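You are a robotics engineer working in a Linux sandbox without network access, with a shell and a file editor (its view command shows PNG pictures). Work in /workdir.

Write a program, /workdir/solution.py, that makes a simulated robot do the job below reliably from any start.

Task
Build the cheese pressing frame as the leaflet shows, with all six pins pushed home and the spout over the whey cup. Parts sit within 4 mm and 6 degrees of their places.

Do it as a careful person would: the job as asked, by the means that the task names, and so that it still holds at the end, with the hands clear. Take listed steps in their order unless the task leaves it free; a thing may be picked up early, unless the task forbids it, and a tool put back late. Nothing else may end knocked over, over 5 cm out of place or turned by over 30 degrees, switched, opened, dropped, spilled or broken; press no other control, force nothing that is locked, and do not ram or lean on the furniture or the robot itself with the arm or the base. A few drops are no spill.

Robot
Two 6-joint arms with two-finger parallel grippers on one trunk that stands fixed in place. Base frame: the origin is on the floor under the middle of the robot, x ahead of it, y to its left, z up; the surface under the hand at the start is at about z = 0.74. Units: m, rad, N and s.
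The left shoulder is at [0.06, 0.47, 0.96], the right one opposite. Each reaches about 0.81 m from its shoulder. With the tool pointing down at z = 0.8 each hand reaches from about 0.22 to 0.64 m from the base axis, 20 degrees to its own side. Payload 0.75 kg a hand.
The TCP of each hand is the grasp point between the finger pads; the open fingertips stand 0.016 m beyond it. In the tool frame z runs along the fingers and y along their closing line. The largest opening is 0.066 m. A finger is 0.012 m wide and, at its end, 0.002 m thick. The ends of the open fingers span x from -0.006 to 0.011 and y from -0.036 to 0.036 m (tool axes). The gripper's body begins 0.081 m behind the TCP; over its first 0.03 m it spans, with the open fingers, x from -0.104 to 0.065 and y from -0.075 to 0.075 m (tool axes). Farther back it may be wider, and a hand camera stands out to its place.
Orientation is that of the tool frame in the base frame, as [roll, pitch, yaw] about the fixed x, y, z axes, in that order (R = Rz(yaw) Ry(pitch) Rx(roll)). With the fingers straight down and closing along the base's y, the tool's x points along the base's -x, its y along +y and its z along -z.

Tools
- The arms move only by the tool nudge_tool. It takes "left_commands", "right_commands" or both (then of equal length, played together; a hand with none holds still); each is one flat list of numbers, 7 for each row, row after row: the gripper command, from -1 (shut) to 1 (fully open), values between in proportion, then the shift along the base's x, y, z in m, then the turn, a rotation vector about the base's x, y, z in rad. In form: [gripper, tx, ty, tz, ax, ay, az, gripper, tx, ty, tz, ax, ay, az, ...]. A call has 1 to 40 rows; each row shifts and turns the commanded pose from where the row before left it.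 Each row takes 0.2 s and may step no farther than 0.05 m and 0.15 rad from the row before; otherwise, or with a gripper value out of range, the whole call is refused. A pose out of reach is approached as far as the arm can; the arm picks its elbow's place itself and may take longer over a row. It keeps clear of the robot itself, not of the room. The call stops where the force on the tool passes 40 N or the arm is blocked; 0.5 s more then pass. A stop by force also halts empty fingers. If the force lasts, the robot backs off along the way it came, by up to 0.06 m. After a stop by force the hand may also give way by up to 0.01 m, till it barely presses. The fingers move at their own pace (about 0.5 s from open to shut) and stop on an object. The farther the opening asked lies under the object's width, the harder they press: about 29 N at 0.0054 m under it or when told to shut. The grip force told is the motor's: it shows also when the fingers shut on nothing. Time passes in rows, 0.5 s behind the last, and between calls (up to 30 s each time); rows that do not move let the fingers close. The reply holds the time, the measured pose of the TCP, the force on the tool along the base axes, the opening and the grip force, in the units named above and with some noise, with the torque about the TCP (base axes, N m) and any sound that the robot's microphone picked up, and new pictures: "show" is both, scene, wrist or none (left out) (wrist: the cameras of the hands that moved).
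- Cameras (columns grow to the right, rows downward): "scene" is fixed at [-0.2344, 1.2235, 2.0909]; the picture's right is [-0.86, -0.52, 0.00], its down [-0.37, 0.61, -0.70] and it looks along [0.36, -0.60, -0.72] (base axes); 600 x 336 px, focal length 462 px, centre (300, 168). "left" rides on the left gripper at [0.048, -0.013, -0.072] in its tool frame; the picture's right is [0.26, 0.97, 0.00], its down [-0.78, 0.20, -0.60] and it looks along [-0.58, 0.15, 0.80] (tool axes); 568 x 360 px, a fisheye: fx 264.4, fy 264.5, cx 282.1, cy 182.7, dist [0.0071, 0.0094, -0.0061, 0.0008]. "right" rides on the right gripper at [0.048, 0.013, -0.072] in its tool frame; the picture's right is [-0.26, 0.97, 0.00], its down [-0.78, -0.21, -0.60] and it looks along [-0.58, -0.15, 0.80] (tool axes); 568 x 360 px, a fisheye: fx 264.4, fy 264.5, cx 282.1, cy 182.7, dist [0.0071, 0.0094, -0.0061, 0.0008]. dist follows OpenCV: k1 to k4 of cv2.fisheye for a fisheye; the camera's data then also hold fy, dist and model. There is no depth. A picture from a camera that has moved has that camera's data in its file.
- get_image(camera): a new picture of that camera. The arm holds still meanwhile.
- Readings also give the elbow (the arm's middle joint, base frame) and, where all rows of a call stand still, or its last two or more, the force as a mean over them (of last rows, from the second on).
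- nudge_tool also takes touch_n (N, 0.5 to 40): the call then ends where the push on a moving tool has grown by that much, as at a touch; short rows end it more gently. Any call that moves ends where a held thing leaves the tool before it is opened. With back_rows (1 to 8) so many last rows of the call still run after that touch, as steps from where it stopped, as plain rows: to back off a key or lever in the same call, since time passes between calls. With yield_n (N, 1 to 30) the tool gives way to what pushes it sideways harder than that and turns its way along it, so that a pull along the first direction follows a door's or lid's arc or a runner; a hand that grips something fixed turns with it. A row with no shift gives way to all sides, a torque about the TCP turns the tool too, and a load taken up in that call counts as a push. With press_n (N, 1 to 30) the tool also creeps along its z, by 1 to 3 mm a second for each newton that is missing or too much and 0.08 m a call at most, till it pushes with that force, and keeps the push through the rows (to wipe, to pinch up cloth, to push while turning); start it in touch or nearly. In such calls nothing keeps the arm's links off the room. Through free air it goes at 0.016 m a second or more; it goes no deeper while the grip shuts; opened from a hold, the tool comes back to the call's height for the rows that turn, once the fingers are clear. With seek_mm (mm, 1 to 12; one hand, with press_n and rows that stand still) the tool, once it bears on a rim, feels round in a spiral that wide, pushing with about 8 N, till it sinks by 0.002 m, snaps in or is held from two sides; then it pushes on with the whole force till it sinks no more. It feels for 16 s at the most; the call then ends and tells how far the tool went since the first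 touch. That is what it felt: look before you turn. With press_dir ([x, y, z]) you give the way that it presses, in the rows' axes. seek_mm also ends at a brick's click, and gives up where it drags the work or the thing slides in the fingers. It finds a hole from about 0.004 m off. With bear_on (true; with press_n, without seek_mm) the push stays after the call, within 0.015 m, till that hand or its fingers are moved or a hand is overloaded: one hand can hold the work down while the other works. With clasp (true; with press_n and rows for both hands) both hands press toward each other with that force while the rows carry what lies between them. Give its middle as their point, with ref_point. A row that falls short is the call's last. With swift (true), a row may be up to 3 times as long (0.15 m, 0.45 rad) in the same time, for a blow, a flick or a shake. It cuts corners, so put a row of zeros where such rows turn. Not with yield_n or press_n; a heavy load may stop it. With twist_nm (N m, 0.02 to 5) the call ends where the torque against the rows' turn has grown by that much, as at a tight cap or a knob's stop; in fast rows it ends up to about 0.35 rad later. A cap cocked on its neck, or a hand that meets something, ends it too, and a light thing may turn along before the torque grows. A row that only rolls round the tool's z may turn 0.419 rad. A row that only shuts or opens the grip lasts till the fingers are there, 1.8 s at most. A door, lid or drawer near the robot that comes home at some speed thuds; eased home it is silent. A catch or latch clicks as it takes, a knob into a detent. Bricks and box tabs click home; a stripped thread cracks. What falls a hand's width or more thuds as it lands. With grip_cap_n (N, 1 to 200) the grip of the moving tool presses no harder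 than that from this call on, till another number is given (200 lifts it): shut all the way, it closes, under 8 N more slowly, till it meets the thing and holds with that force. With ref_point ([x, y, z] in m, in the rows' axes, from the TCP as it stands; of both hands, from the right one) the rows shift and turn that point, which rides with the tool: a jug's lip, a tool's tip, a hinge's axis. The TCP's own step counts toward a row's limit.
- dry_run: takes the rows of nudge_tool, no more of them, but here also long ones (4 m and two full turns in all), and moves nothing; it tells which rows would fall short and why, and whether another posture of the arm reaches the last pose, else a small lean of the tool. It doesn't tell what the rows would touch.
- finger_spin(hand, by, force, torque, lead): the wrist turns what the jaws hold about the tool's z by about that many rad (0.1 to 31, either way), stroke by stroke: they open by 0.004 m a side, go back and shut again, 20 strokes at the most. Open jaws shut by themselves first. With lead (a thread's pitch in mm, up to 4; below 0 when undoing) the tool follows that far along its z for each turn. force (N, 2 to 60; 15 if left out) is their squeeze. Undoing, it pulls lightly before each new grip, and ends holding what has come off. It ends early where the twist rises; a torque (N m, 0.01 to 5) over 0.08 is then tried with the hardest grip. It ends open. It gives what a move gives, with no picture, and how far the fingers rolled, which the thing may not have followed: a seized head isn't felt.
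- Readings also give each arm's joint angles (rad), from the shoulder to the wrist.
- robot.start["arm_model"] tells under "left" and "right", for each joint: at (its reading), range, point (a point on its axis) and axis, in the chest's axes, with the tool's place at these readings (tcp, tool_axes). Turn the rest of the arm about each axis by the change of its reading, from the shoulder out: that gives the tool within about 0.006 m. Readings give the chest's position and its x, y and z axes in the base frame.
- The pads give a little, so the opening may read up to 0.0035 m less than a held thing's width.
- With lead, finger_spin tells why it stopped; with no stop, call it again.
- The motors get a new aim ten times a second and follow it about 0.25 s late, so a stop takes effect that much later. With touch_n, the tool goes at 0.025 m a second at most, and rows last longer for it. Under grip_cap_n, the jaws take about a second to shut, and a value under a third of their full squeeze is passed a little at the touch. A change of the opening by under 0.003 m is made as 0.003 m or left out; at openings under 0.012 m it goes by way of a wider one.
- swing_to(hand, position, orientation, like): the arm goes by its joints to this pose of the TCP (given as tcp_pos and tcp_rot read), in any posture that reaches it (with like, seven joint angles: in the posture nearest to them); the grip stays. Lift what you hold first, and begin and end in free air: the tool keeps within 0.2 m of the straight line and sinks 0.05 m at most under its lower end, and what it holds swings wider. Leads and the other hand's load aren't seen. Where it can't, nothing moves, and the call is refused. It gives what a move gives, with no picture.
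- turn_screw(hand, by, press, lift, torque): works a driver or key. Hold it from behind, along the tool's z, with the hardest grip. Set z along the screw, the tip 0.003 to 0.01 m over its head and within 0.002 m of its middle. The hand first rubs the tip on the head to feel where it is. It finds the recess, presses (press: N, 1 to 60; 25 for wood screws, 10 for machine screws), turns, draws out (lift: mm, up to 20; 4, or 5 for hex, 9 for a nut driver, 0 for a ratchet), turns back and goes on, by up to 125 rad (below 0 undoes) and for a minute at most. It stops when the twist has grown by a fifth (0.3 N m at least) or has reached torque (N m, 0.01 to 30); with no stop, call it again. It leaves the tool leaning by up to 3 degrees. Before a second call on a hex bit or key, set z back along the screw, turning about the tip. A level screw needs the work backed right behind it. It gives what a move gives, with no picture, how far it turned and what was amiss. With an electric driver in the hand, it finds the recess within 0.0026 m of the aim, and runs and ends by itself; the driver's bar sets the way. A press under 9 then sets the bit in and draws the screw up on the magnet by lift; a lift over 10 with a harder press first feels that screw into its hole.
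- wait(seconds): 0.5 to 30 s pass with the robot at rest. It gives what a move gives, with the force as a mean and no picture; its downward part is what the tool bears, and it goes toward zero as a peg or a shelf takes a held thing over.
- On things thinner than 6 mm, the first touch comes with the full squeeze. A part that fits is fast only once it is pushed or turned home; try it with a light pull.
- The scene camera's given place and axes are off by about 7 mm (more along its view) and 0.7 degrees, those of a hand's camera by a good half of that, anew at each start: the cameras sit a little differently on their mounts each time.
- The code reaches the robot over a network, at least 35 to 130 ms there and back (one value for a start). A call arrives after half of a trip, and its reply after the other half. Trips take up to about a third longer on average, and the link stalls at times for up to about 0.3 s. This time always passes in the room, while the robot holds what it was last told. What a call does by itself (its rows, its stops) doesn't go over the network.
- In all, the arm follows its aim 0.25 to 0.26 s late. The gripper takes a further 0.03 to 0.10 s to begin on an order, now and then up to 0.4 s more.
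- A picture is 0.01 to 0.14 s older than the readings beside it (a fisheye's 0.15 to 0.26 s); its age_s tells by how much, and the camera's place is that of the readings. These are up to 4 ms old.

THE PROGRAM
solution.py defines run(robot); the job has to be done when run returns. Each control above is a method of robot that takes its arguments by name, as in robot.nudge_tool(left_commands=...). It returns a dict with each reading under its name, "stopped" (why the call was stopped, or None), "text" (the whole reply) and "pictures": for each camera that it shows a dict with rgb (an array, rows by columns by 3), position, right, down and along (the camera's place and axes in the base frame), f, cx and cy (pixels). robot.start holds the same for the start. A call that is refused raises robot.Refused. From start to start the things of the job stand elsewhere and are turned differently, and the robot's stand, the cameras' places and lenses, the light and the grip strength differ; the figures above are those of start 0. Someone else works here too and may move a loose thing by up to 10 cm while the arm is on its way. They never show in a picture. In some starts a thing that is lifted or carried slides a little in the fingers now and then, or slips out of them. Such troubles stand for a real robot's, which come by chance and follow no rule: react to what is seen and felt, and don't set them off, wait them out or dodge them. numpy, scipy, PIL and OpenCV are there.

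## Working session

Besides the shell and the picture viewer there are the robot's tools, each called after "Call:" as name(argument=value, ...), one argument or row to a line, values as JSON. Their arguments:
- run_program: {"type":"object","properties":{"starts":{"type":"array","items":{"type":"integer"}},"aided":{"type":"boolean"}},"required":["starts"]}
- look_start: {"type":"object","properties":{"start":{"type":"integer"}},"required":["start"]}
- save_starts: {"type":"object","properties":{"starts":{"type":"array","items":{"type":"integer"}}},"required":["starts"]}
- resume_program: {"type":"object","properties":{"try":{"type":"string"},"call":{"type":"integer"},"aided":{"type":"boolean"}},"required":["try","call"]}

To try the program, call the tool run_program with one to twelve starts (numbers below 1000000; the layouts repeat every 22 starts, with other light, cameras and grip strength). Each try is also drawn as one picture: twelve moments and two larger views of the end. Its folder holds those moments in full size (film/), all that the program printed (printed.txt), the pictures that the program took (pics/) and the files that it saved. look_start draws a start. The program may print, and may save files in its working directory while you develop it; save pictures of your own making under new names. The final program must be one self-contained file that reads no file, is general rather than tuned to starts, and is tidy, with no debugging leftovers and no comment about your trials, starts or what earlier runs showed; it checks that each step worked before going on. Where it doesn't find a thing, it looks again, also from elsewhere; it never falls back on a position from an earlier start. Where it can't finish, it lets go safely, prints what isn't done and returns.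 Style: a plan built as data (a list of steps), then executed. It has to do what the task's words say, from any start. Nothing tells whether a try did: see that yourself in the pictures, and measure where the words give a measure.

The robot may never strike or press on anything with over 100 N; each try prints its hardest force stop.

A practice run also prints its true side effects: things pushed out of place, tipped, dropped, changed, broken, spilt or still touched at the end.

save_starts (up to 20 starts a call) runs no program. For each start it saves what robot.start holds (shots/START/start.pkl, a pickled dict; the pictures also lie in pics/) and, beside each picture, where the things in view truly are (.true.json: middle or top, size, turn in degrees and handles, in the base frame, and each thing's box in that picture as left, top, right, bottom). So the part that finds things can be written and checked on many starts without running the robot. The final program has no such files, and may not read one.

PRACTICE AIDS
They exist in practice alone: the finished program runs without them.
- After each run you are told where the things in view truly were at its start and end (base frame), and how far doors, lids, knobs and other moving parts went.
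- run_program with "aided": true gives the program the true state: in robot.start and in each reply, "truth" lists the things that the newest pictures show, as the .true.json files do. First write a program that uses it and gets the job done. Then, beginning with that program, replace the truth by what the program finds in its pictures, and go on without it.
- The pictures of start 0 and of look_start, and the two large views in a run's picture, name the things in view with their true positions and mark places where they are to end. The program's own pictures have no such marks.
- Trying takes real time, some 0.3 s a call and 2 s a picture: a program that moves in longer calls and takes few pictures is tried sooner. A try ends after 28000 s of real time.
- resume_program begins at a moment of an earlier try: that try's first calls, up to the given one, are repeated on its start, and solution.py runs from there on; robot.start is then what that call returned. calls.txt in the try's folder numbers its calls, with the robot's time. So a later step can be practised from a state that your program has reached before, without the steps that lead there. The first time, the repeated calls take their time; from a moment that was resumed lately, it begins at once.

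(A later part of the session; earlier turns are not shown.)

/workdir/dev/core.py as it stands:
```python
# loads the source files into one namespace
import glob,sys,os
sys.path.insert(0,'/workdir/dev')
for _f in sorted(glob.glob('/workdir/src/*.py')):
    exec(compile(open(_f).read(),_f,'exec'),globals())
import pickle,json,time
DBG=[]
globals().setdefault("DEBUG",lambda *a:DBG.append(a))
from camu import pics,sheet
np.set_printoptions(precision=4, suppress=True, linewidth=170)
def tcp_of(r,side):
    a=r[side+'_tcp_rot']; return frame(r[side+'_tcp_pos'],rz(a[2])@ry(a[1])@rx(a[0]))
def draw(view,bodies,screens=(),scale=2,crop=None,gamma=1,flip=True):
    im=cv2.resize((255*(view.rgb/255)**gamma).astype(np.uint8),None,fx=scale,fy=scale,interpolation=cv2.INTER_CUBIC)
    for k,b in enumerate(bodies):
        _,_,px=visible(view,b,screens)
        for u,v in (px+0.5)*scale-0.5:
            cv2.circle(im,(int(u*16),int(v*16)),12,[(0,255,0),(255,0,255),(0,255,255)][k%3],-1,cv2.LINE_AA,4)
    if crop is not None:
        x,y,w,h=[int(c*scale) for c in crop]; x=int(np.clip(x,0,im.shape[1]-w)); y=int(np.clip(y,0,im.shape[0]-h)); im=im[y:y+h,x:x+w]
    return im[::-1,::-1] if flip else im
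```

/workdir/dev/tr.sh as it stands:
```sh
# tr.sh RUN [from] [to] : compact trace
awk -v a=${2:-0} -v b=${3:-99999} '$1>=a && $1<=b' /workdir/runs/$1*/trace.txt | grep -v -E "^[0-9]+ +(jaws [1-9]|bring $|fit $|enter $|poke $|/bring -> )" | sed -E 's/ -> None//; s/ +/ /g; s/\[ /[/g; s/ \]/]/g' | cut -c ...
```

View /workdir/v/a.png

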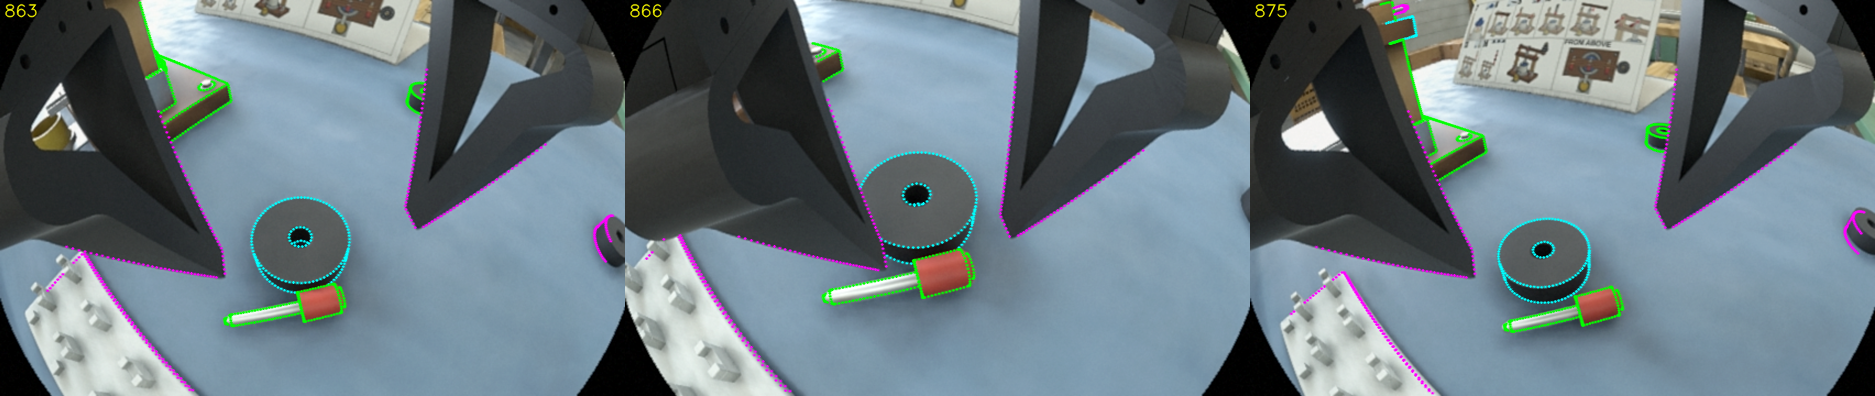

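```bash
cd /workdir; bash dev/tr.sh 065_start63 672 748 | grep -E "steer|dip|look" | cut -c1-100 | awk '{printf "%s | ", $0} /look/ {print ""}' | sed 's/steer err//g; s/dtool.*dheld/dh/' | cut -c1-420; python dev/lg.py 065_start63 673 682 692 703 724 747 f=tall_post:0,0,190 w=110,90 s=3 both c=6
```

```text
673 look l 7 held:True dh [0.1 0. -0.2 0.1 0.1 0.1] | 
674 [0.1 -0.6 0.6 -0.1 0.2 0.4] | 675 [0.6 0.3 0.3 -0.1 0.2 0.3] | 676 [0.6 -0.4 -0.3 0. 0.4 0.3] | 677 [0.4 -0.3 0.4 0.1 0.4 0.3] | 677 dip  | 678 [0.7 -0.2 0.9 0. 0.3 0.3] | 679 [0.9 -1. 1.5 -0.2 0.2 0.3] | 680 [0.8 -1. 3. -0.3 0.1 0.3] | 681 [1. -1.2 5.1 -0.6 -0.3 0.3] | 682 look l 8 held:True dh [-0. 0.1 0.1 0.1 -0.2 0.1] | 
685 look l 7 held:True dh [-0. -0.1 -0.5 0.3 0.4 -0.] | 
686 [-0. -0.4 2.3 -0.2 -0.4 -0.1] | 687 [-0. -0.4 1.6 -0.2 -0.4 -0.2] | 688 [0.1 1. -0.9 -0.1 -0.4 -0.1] | 689 [-0. 0.3 -0.8 -0.1 -0.5 -0.1] | 689 dip  | 690 [-0. 0.3 3.2 -0.1 -0.5 -0.1] | 691 [0.8 -0.5 4.2 -0.4 -0.8 -0.2] | 692 look l 7 held:True dh [0.2 0. 0.1 -0.1 -0.2 -0.] | 
695 look l 7 held:True dh [0.1 0. 0.2 -0. -0.2 0.] | 
696 [-0. -0.2 1. 0.1 -0. -0.2] | 697 [-0.2 0.3 0.1 0.2 0.1 -0.2] | 698 [0. -0.4 0.6 0.1 0. -0.2] | 698 dip  | 699 [-0.1 -0.2 -0.4 0.1 -0. -0.2] | 700 [0.5 -0.8 0.5 -0.1 -0.2 -0.2] | 701 [1.3 -1.5 2.6 -0.3 -0.5 -0.2] | 702 [2.2 -2.1 4.8 -0.7 -0.9 -0.2] | 703 look l 8 held:True dh [-0. 0. -0.9 -0. 0.5 0.1] | 
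706 look l 7 held:True dh [-0.2 0.1 1. -0. -0.8 0.] | 
707 [0.1 -0.4 1.3 0.9 0.1 -0.2] | 708 [-0. -0.5 2. 1. 0.2 -0.2] | 709 [0.2 -0.6 0.4 1. 0.3 -0.5] | 709 dip  | 710 [1. -0.4 2.5 0.9 0.2 -0.6] | 711 [0.9 -0.2 1.7 0.9 0.1 -0.5] | 712 [1.5 -0.2 4.1 0.7 -0.2 -0.5] | 713 look l 8 held:True dh [0.5 0. -0.1 0.1 0.6 0.1] | 
716 look l 7 held:True dh [0.1 0. 0. 0. -0.1 0.] | 
717 [-0.2 0.3 1.3 -0.5 -0.4 -0.2] | 718 [0.6 -0.4 0.8 -0.6 -0.6 -0.2] | 719 [-0.6 0.5 -1.1 -0.5 -0.4 -0.2] | 719 dip  | 720 [0. -0.1 0.2 -0.7 -0.7 -0.1] | 721 [0.9 -0.2 1.8 -0.8 -1.1 -0.1] | 722 [0.9 -0.3 3.8 -1.1 -1.4 -0.2] | 723 [2.2 -1.5 5.9 -1.6 -2.1 -0.2] | 724 look l 8 held:True dh [-0.5 0. -0. -0.1 -0.9 0.] | 
727 look l 7 held:True dh [-0.1 -0. -0.1 0. 0.1 -0.] | 
728 [0.1 -0.5 1.4 0.1 0. -0.] | 729 [0.4 -0.4 1.2 0.1 0. -0.] | 730 [0.1 0.2 0.1 0.2 0.2 0.1] | 730 dip  | 731 [0.5 0.1 -1.1 0. 0.1 0.2] | 732 [0.6 -0. 1.2 -0. 0. 0.2] | 733 [0.8 -0.1 3.4 -0.4 -0.4 0.2] | 734 [1.8 -1.3 5.6 -0.8 -1. 0.2] | 735 look l 8 held:True dh [0. 0. -0.2 -0.1 -0.1 0.] | 
738 look l 7 held:True dh [-0. 0. 0.2 -0. -0.2 -0.] | 
739 [-0. -0.2 1.1 0.5 0.5 0.2] | 740 [1.1 -0.7 0.3 0.6 0.5 0.2] | 741 [1. -0.9 1.6 0.6 0.5 0.3] | 742 [0.2 -0.5 0.6 0.7 0.7 0.3] | 742 dip  | 743 [-0.2 0.2 1.5 0.6 0.8 0.4] | 744 [-0.2 0.1 0.5 0.6 0.7 0.4] | 745 [-0.4 0.5 0.6 0.5 0.7 0.5] | 746 [-0.2 0.5 -0.3 0.5 0.6 0.5] | 747 look l 8 held:True dh [1.2 0. -0.6 0.1 2.1 0.] | 
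```

View /workdir/v/a.png

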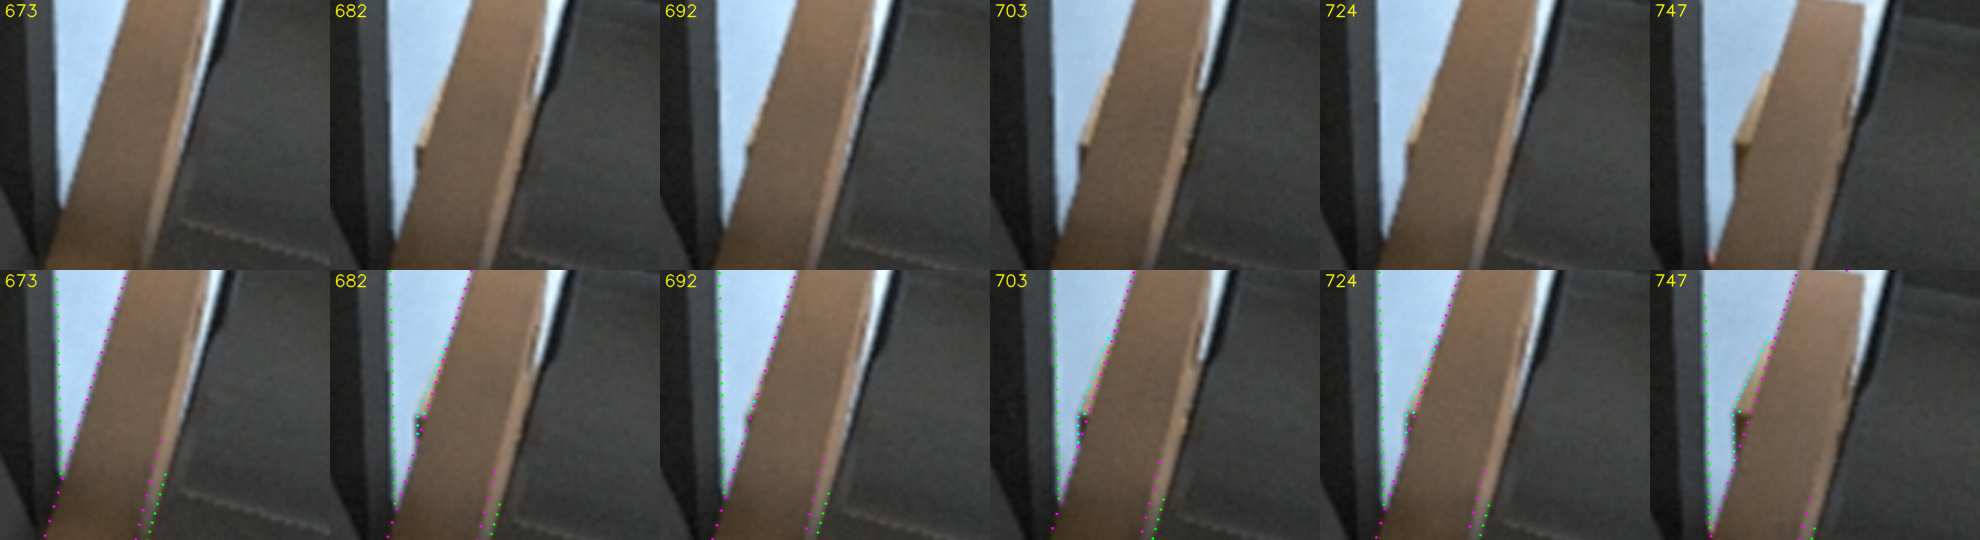

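```bash
cd /workdir && wc -l src/*.py
```

```text
   130 src/a_geom.py
   160 src/b_shape.py
    40 src/c_hand.py
   236 src/d_view.py
   163 src/e_parts.py
    62 src/f_arm.py
   256 src/g_belief.py
   311 src/h_finder.py
   115 src/i_grips.py
   175 src/j_scene.py
   303 src/k_planner.py
   261 src/l_motion.py
    86 src/m_plan.py
   146 src/n_lookout.py
   351 src/o_fitter.py
   214 src/p_workshop.py
  3009 total
```

```bash
cd /workdir && cat src/o_fitter.py
```

```text
# ---------------------------------------------------------------- handling parts

class Fitter(Lookout):
    """The skills that take a part, set it down and fit it."""

    SQUEEZE = {"cup": 14}
    LIFTING_REACH = {"large weight": 0.63, "middling weight": 0.68}

    def __init__(self, robot):
        super().__init__(robot)
        self.parts = {}     # what is in its place, by name

    def poses(self):
        """Where each part is, or will be once it is fitted."""
        poses = {name: self.belief.pose(thing) for name, thing in self.parts.items()}
        for step in PLAN:
            if step.name not in poses:
                poses[step.name] = seat_of(step, poses).pose
        return poses

    def seat(self, step, height=0.0, anchor=None):
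        return seat_of(step, self.poses(), tuple(self.parts.values()), height, anchor)

    def sight(self, side, thing):
        """Looks at a loose thing, which has to be about where it was thought to be."""
        before = thing.pose
        self.belief.loosen(thing, spread([0.7 * MM, 0.7 * MM, 0.2 * MM], [0.2 * DEG, 0.2 * DEG, 1 * DEG]))
        shown = self.look(side).get(thing)
        moved = farthest(thing.shape, before, thing.pose)
        if shown is False and not thing.fitted or moved > 8 * MM:
            thing.lost = shown is False and (thing.lost or moved < 2 * MM)
            raise Setback(f"the {thing.kind} is not where it was")
        return shown

    def holding(self, thing):
        gap = self.belief.limbs[thing.holder].gap
        return max(thing.grip.width - 4.5 * MM, 1 * MM) < gap < thing.grip.width + (7 if thing.grip.makeshift else 3) * MM

    def check_grip(self, thing):
        if not self.holding(thing):
            raise Setback(f"the jaws stand at {self.belief.limbs[thing.holder].gap / MM:.1f} mm on the {thing.kind}")

    def take(self, thing, pick):
        """Grips a part."""
        belief, hand, grip = self.belief, self.use(pick.side), pick.grip

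        def grasp():
            return thing.pose @ pick.symmetry @ grip.tool

        hand.travel_to(backed(grasp(), BACK_OFF))
        roomy = Scene(belief, hand.side).room(hand.limb.joints + hand.limb.offsets, MAX_GAP)[1] > 3 * MM
        if roomy and hand.opening < MAX_GAP:
            hand.jaws(MAX_GAP)
        shown = self.sight(hand.side, thing)
        hand.jaws(pick.gap)
        hand.glide(backed(grasp(), 22 * MM))
        if not (self.sight(hand.side, thing) or shown or thing.fitted):
            thing.lost = True
            raise Setback(f"the {thing.kind} does not show")
        hand.glide(backed(grasp(), 12 * MM))
        for goal in backed(grasp(), 5 * MM), grasp(), grasp():
            if np.linalg.norm(hand.miss(goal, carry(goal, grip.pad))) > (1.2 if grip.makeshift else 1.8) * MM:
                hand.steer(goal, carry(goal, grip.pad), goal[:3, 2])
        hand.jaws(0.0, grip_cap_n=self.SQUEEZE.get(thing.kind, 200))
        thing.pose, fitted = thing.pose @ pick.symmetry, thing.fitted
        belief.attach(thing, hand.side, grip)
        thing.misses = () if self.holding(thing) else (*thing.misses, pick)
        if thing.misses:
            thing.fitted = fitted
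            self.let_go(thing, KINDS[thing.kind].doubt(4 * MM), pick.gap)
            raise Setback(f"the jaws have not caught the {thing.kind}")

    def drag(self, thing):
        """Slides a heavy part nearer and lets go of it, if the arm is stretched out too far to lift it. Returns whether it has."""
        hand, place = self.hands[thing.holder], self.belief.pose(thing)[:3, 3]
        far = np.linalg.norm((place - hand.limb.chain.shoulder)[:2]) > self.LIFTING_REACH.get(thing.kind, np.inf)
        dragged = far and place[2] < TABLE + 0.05 and hand.pull_in()
        if dragged:
            self.leave(thing)
        return dragged

    def draw(self, thing, berth):
        """Draws a held part out of its berth."""
        hand = self.hands[thing.holder]
        hand.glide(shifted(hand.limb.tool(), (berth.depth + STAND_OFF) * berth.way))
        self.check_grip(thing)

    def watch(self, thing, slip=1.0, side=None):
        """Looks how a part sits in the fingers now, with the same hand unless a side is given."""
        tool = self.belief.limbs[thing.holder].tool()
        back = leverage(carry(tool, thing.grip.pad), self.belief.pose(thing)[:3, 3])
        swinging = spread(0, (0, 0, 2.5 * DEG * (thing.kind == "dish")), self.belief.pose(thing)[:3, :3])
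        sliding = back @ (spread(np.array([1, 0.15, 1]) * MM, np.array([0.3, 2, 0.3]) * DEG, tool[:3, :3]) + swinging) @ back.T
        self.belief.loosen(thing, slip ** 2 * sliding)
        return self.look(side or thing.holder, slacks={thing: 36 * sliding}).get(thing)

    def tool_for(self, thing, pose):
        return pose @ inverse(thing.pose)

    def bring(self, thing, berth):
        """Carries a held part to where it stands off from a berth."""
        hand = self.use(thing.holder)
        for _ in range(3):
            grip = replace(thing.grip, tool=inverse(thing.pose))
            hold = holds(Scene(self.belief, hand.side, alone=True), thing.kind, berth, [grip], False).get(grip)
            if hold is None:
                raise Setback(f"the {thing.kind} cannot be placed as it is held")
            before = thing.pose = thing.pose @ inverse(hold.symmetry)
            hand.travel_to(self.tool_for(thing, shifted(berth.pose, (berth.depth + STAND_OFF) * berth.way)))
            self.check_grip(thing)
            self.watch(thing, 2.0)
            if farthest(thing.shape, before, thing.pose) < 6 * MM:
                return

    def let_go(self, thing, cov, opening=None):
        hand = self.hands[thing.holder]
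        self.belief.detach(thing, cov)
        hand.jaws(opening or opening_for(thing.grip.width))
        hand.back_off(BACK_OFF)
        return hand

    def put(self, thing, spot):
        """Sets a held part down on the table."""
        hand = self.hands[thing.holder]
        self.bring(thing, spot)
        hand.glide(self.tool_for(thing, shifted(spot.pose, 8 * MM * EZ)))
        bodies = Body(thing.shape, self.belief.pose(thing)), self.belief.hand_bodies(hand.side)[0]
        lowest = min(carry(body.pose, body.shape.skeleton)[:, 2].min() for body in bodies)
        hand.push(shifted(hand.limb.tool(), (TABLE - lowest) * EZ), -0.7 * EZ)
        self.leave(thing)

    def leave(self, thing):
        """Lets go of a part that stands on the table."""
        hand = self.hands[thing.holder]
        hand.relax()
        self.let_go(thing, KINDS[thing.kind].doubt(2 * MM) + spread(1 * MM, 1 * DEG))
        self.look(hand.side)

    def height(self, thing, step, mouth=None):
        """How far a part stands out from its seat: on the whole, or at one mouth."""
        seat, tips = self.seat(step), np.array([one.tip for one in step.mouths if mouth in (None, one)]) * MM
        return ((carry(self.belief.pose(thing), tips) - carry(seat.pose, tips)) @ seat.way).mean()

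    def line(self, thing, step, mouth, aside=np.zeros(3)):
        """For any height, the tool's pose that holds a part in line with a mouth, and where the part's tip is then."""
        def at(height):
            pose = shifted(self.seat(step, height, mouth).pose, aside)
            return self.tool_for(thing, pose), carry(pose, np.array(mouth.tip) * MM)

        return at

    def enter(self, thing, step, mouth):
        """Lines a part up with a mouth and starts it in. Where it meets the rim, it tries a little to each side, against its slip first."""
        hand, depth, way, gripped = self.hands[thing.holder], mouth.depth * MM, self.seat(step).way, thing.pose
        pin, lever, bar = (thing.kind == kind for kind in ("pin", "lever", "guide bar"))
        over, inside = depth + (4 if pin else 3) * MM, max(depth - (15 if pin else 8) * MM, -1 * MM)
        enough, outer, slip = min(inside + 4 * MM, (depth + inside) / 2), step.mouths[0].depth * MM, np.zeros(3)
        for attempt, (back, aside) in enumerate(((0, 0), (1, 0), (0, 1), (0, -1), (-1, 0), (0, 0)) * (1 + lever)):
            line = self.line(thing, step, mouth, (aside * np.cross(way, slip) - back * slip) * (2 if pin else 0.5 if lever else 0.9) * MM)
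            ready = line(over)[0]
            if bar and mouth is step.mouths[0]:     # it hides the posts until it is held aside
                hand.glide(shifted(ready, np.array([-45, 0, 14]) * MM))
                self.unsettle()
                self.watch(thing)
            run_up = hand.run_up(ready, 12 * MM * way) if mouth is step.mouths[0] else min(10 * MM, (outer - over) / 4) * way
            hand.glide(shifted(ready, run_up), 4 * MM)
            self.watch(thing, 1.0 if attempt else 0.5)
            if step.helped:
                self.steady(self.parts["lever"])
            hand.close_in(*line(over), way, (0.45, 0.55, 1), (0.9 if pin else 0.65) * MM)
            if lever or bar:        # they would turn in the jaws at a firm push
                hand.dip(line, way, enough - 1.5 * MM)
            elif hand.slide(line, way, inside, 4 if pin else 2.5, pin) > enough and attempt and depth > 10 * MM and not pin:
                hand.relax()
                hand.seek(-way, 8)
            if not pin:
                self.watch(thing)
            height = self.height(thing, step, mouth)
            if height < enough:
                return
            if not attempt:
                slip = unit(-hand.miss(*line(height)) * (EX if lever else 1))
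            hand.relax()
            self.unsettle()
            if abs(step_to(gripped, thing.pose)[4]) > 12 * DEG:
                break
        hand.glide(shifted(hand.limb.tool(), (outer + STAND_OFF - height) * way))
        thing.grip = replace(thing.grip, makeshift=True)
        raise Setback(f"the {thing.kind} does not go in")

    def hold_up(self, lever):
        """Takes the tipped lever in the right hand and raises it, while the left hand's camera looks on."""
        planner, grips, raised = Planner(self.belief, lever), {"right": steadying_grips()}, replace(self.seat(RAISED), depth=-20 * MM)
        pick = cheapest(planner.serve(replace(raised, pose=lever.pose), True, grips), planner.serve(raised, False, grips))[1]
        if pick is None:
            raise Setback("the right hand cannot get at the lever")
        self.take(lever, pick)
        self.watch(lever)
        self.inspect("left", carry(raised.pose, [0, 0.05, 0.01]), 0.2, 20, axis=FRONT)
        self.steady(lever)

    def steady(self, lever):
        """Brings the hole of the lever that is held up in line with the post's, as the left hand's camera sees it."""
        hand, line = self.hands["right"], self.line(lever, RAISED, RAISED.mouths[-1])
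        with contextlib.suppress(Setback):
            for slack in (1, 1, 1.2, 1.4, 1.7, 2.2):
                miss, droop = hand.miss(*line(0)), step_to(hand.limb.tool(), line(0)[0])[3]
                if abs(miss[1]) < slack * MM and -1.3 * slack * MM < miss[2] < 3 * MM and droop > -2 * DEG:
                    return
                if abs(droop) > 1 * DEG:
                    hand.push(line(2 * MM)[0], -0.1 * EZ)
                hand.close_in(*line(-1 * MM), EX, (), 0.7 * MM)
                self.watch(lever, 1.0, "left")
        self.lower(lever, TIPPED)
        raise Setback("the lever does not line up with the post")

    def lower(self, lever, step):
        """Lets the lever down, and lets go of it. The step tells how it should lie then."""
        with contextlib.suppress(Setback):
            self.hands["right"].push(self.tool_for(lever, self.seat(step, 2 * MM).pose), -0.1 * EZ)
        self.release(lever, step)

    def unsettle(self):
        """The parts have some play in their seats, and may have shifted at a touch."""
        for part in self.parts.values():
            if part.kind != "base":
                sinking = 1.5 * MM if part.kind == "peg" or "weight" in part.kind else 0.1 * MM
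                self.belief.loosen(part, spread([0.3 * MM, 0.3 * MM, sinking], 0.5 * DEG))

    def engaged(self, thing, step):
        """Whether a part is well inside its outer mouth."""
        height, mouth = self.height(thing, step), step.mouths[0]
        tip, seat = np.mean([one.tip for one in step.mouths], 0) * MM, self.seat(step, height)
        aside = np.cross(carry(self.belief.pose(thing), tip) - carry(seat.pose, tip), seat.way)
        return -8 * MM < height < (mouth.depth - 6) * MM and mouth.depth > 10 and np.linalg.norm(aside) < 5 * MM

    def fit(self, thing, step):
        """Brings a held part into its seat, mouth by mouth."""
        hand, seat = self.hands[thing.holder], self.seat(step)
        if self.engaged(thing, step):
            thing.pose = thing.pose @ max(GRIPS[thing.kind][1], key=lambda turned: np.sum((self.belief.pose(thing) @ turned * seat.pose)[:3, :3]))
        else:
            self.bring(thing, seat)
        pin = thing.kind == "pin"
        for mouth, following in zip(step.mouths, step.mouths[1:] + (None,)):
            if self.height(thing, step, mouth) > mouth.depth * MM - 3 * MM:
                self.enter(thing, step, mouth)
            goal = (following.depth + 20 if following else 0.5 if pin else -1) * MM
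            if self.height(thing, step) > goal + 2.5 * MM:
                hand.slide(self.line(thing, step, mouth), seat.way, goal, 7, pin, 1.2 * MM)

    def release(self, thing, step):
        """Lets go of a part in its seat."""
        self.parts.pop(step.name, None)
        self.hands[thing.holder].relax()
        if thing.kind != "pin":
            self.watch(thing)
        height = max(self.height(thing, step), 0) * (thing.kind == "pin")
        hand = self.let_go(thing, np.zeros((6, 6)))
        self.unsettle()
        thing.fitted = True
        self.finish(hand, thing, step, height)

    def finish(self, hand, thing, step, height, pokes=((1.2, 3), (2.2, 5), (3, 8))):
        """Makes sure that a part is in its seat. A pin that stands out by more than a limit (mm) is poked with the force beside it."""
        sure = self.review(hand, thing, step, height)
        for limit, force in pokes:
            if thing.kind == "pin" and self.engaged(thing, step) and (not sure or self.height(thing, step) > limit * MM):
                self.review(self.poke(thing, step, force), thing, step, 1 * MM)
                sure = True
        if self.flaw(thing, step) > 1:
            raise Setback(f"the {thing.kind} is not in its place")
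        self.parts[step.name] = thing

    def poke(self, thing, step, force):
        """Pushes a pin home by its knob, with the fingers shut."""
        seat, out = self.seat(step), max(self.height(thing, step), 0)
        end = carry(seat.pose, KNOB_END)
        side, home = prod(self.belief, thing, end, seat, out + 14 * MM)
        if side is None:
            raise Setback("no fingertip can get at the pin")
        hand = self.use(side)

        def line(height):
            return shifted(home, height * seat.way), end + height * seat.way

        hand.jaws(0.0)
        hand.travel_to(line(out + 14 * MM)[0])
        self.look(side)
        hand.close_in(*line(out + 4 * MM), seat.way, (0.6, 1), 1.5 * MM)
        for push in np.linspace(1, force, 4):
            hand.push(line(out - 1 * MM)[0], -push * seat.way)
            out = max(-hand.miss(*line(0)) @ seat.way, -3 * MM)
        hand.relax()
        hand.steer(*line(10 * MM), seat.way)
        hand.back_off(40 * MM)
        hand.jaws(0.5 * MAX_GAP)
        self.unsettle()
        return hand

    def flaw(self, thing, step):
        """How far a part is from its seat, as a share of what will do. If it seems too deep, its mate lies lower than was thought."""
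        deep = np.clip(self.height(thing, step), -5 * MM, 0) * (len(step.mouths) == 1)
        seat, centre = self.seat(step, deep).pose @ (SAG if thing.kind == "pin" else np.eye(4)), thing.shape.ball[0]
        angle = turn_of(thing.pose[:3, :3] @ seat[:3, :3].T)
        if len(GRIPS[thing.kind][1]) > 2:
            angle = np.cross(angle, seat[:3, 0 if thing.kind == "pin" else 2])
        shift = np.linalg.norm(carry(thing.pose, centre) - carry(seat, centre))
        return max(shift / (3.5 * MM), np.linalg.norm(angle) / ((7 if thing.kind == "pin" else 4) * DEG))

    def outlook(self, hand, thing):
        """The side, the direction and the leeway (degrees) of the view that best shows whether a part is in its seat."""
        if thing.kind == "lever":
            return self.nearer(thing.pose[:3, 3] + 0.1 * EY), FRONT, 20
        if thing.kind == "pin":
            return hand.side, unit(EZ - 0.7 * hand.limb.chain.sign * EY), 18
        return hand.side, EZ, 25 if thing.kind == "dish" else 55

    def review(self, hand, thing, step, height):
        """Looks at a part that should stand out from its seat by about a height.

        If it is not there, it is looked for where it was let go of, and then on the table.
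        """
        seat, tried, (pin, dish, lever) = self.seat(step, height), [], (thing.kind == kind for kind in ("pin", "dish", "lever"))
        pose, left, mate = seat.pose @ (SAG if pin else np.eye(4)), thing.pose, self.parts[step.mouths[0].mate]
        axes, target = np.column_stack([*across(seat.way), seat.way]), carry(pose, SPOUT if dish else thing.shape.ball[0])
        doubt = spread(np.array([0.6, 0.6, 2]) * MM, np.array([1.5, 1.5, 6 if dish else 1.5]) * DEG, axes)
        self.belief.tie(thing, mate, pose, doubt + lever * spread((0, 2 * MM, 0), (5 * DEG, 0, 0)))
        slack, anew = spread(np.array([2, 2, 8]) * MM, 4 * DEG, axes), pin or dish or lever
        shown = None if anew else self.look(hand.side, slacks={thing: slack}).get(thing)
        for count in range(2 + anew):
            if not shown or not pin and 1 < self.flaw(thing, step) < 2:
                side, axis, within = self.outlook(hand, thing)
                seen = self.inspect(side, target, 0.15 + thing.shape.ball[1], within, tried, axis, slacks={thing: (1 + count) * slack})
                if not shown and seen.get(thing) is not None:
                    shown = seen[thing]
        if shown is False and farthest(thing.shape, left, pose) > 4 * MM:
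            self.belief.tie(thing, mate, left, doubt)
            if self.study(thing.shape, left, slacks={thing: 2 * slack}).get(thing):
                return True
            self.belief.tie(thing, mate, pose, doubt)
        if shown is False:
            thing.lost = True
            self.find(thing.kind)
            if not thing.lost:
                raise Setback(f"the {thing.kind} has dropped out of its place")
            thing.lost = False
            print(f"{step.name}: it does not show clearly in its place, and lies nowhere else")
        return shown
```

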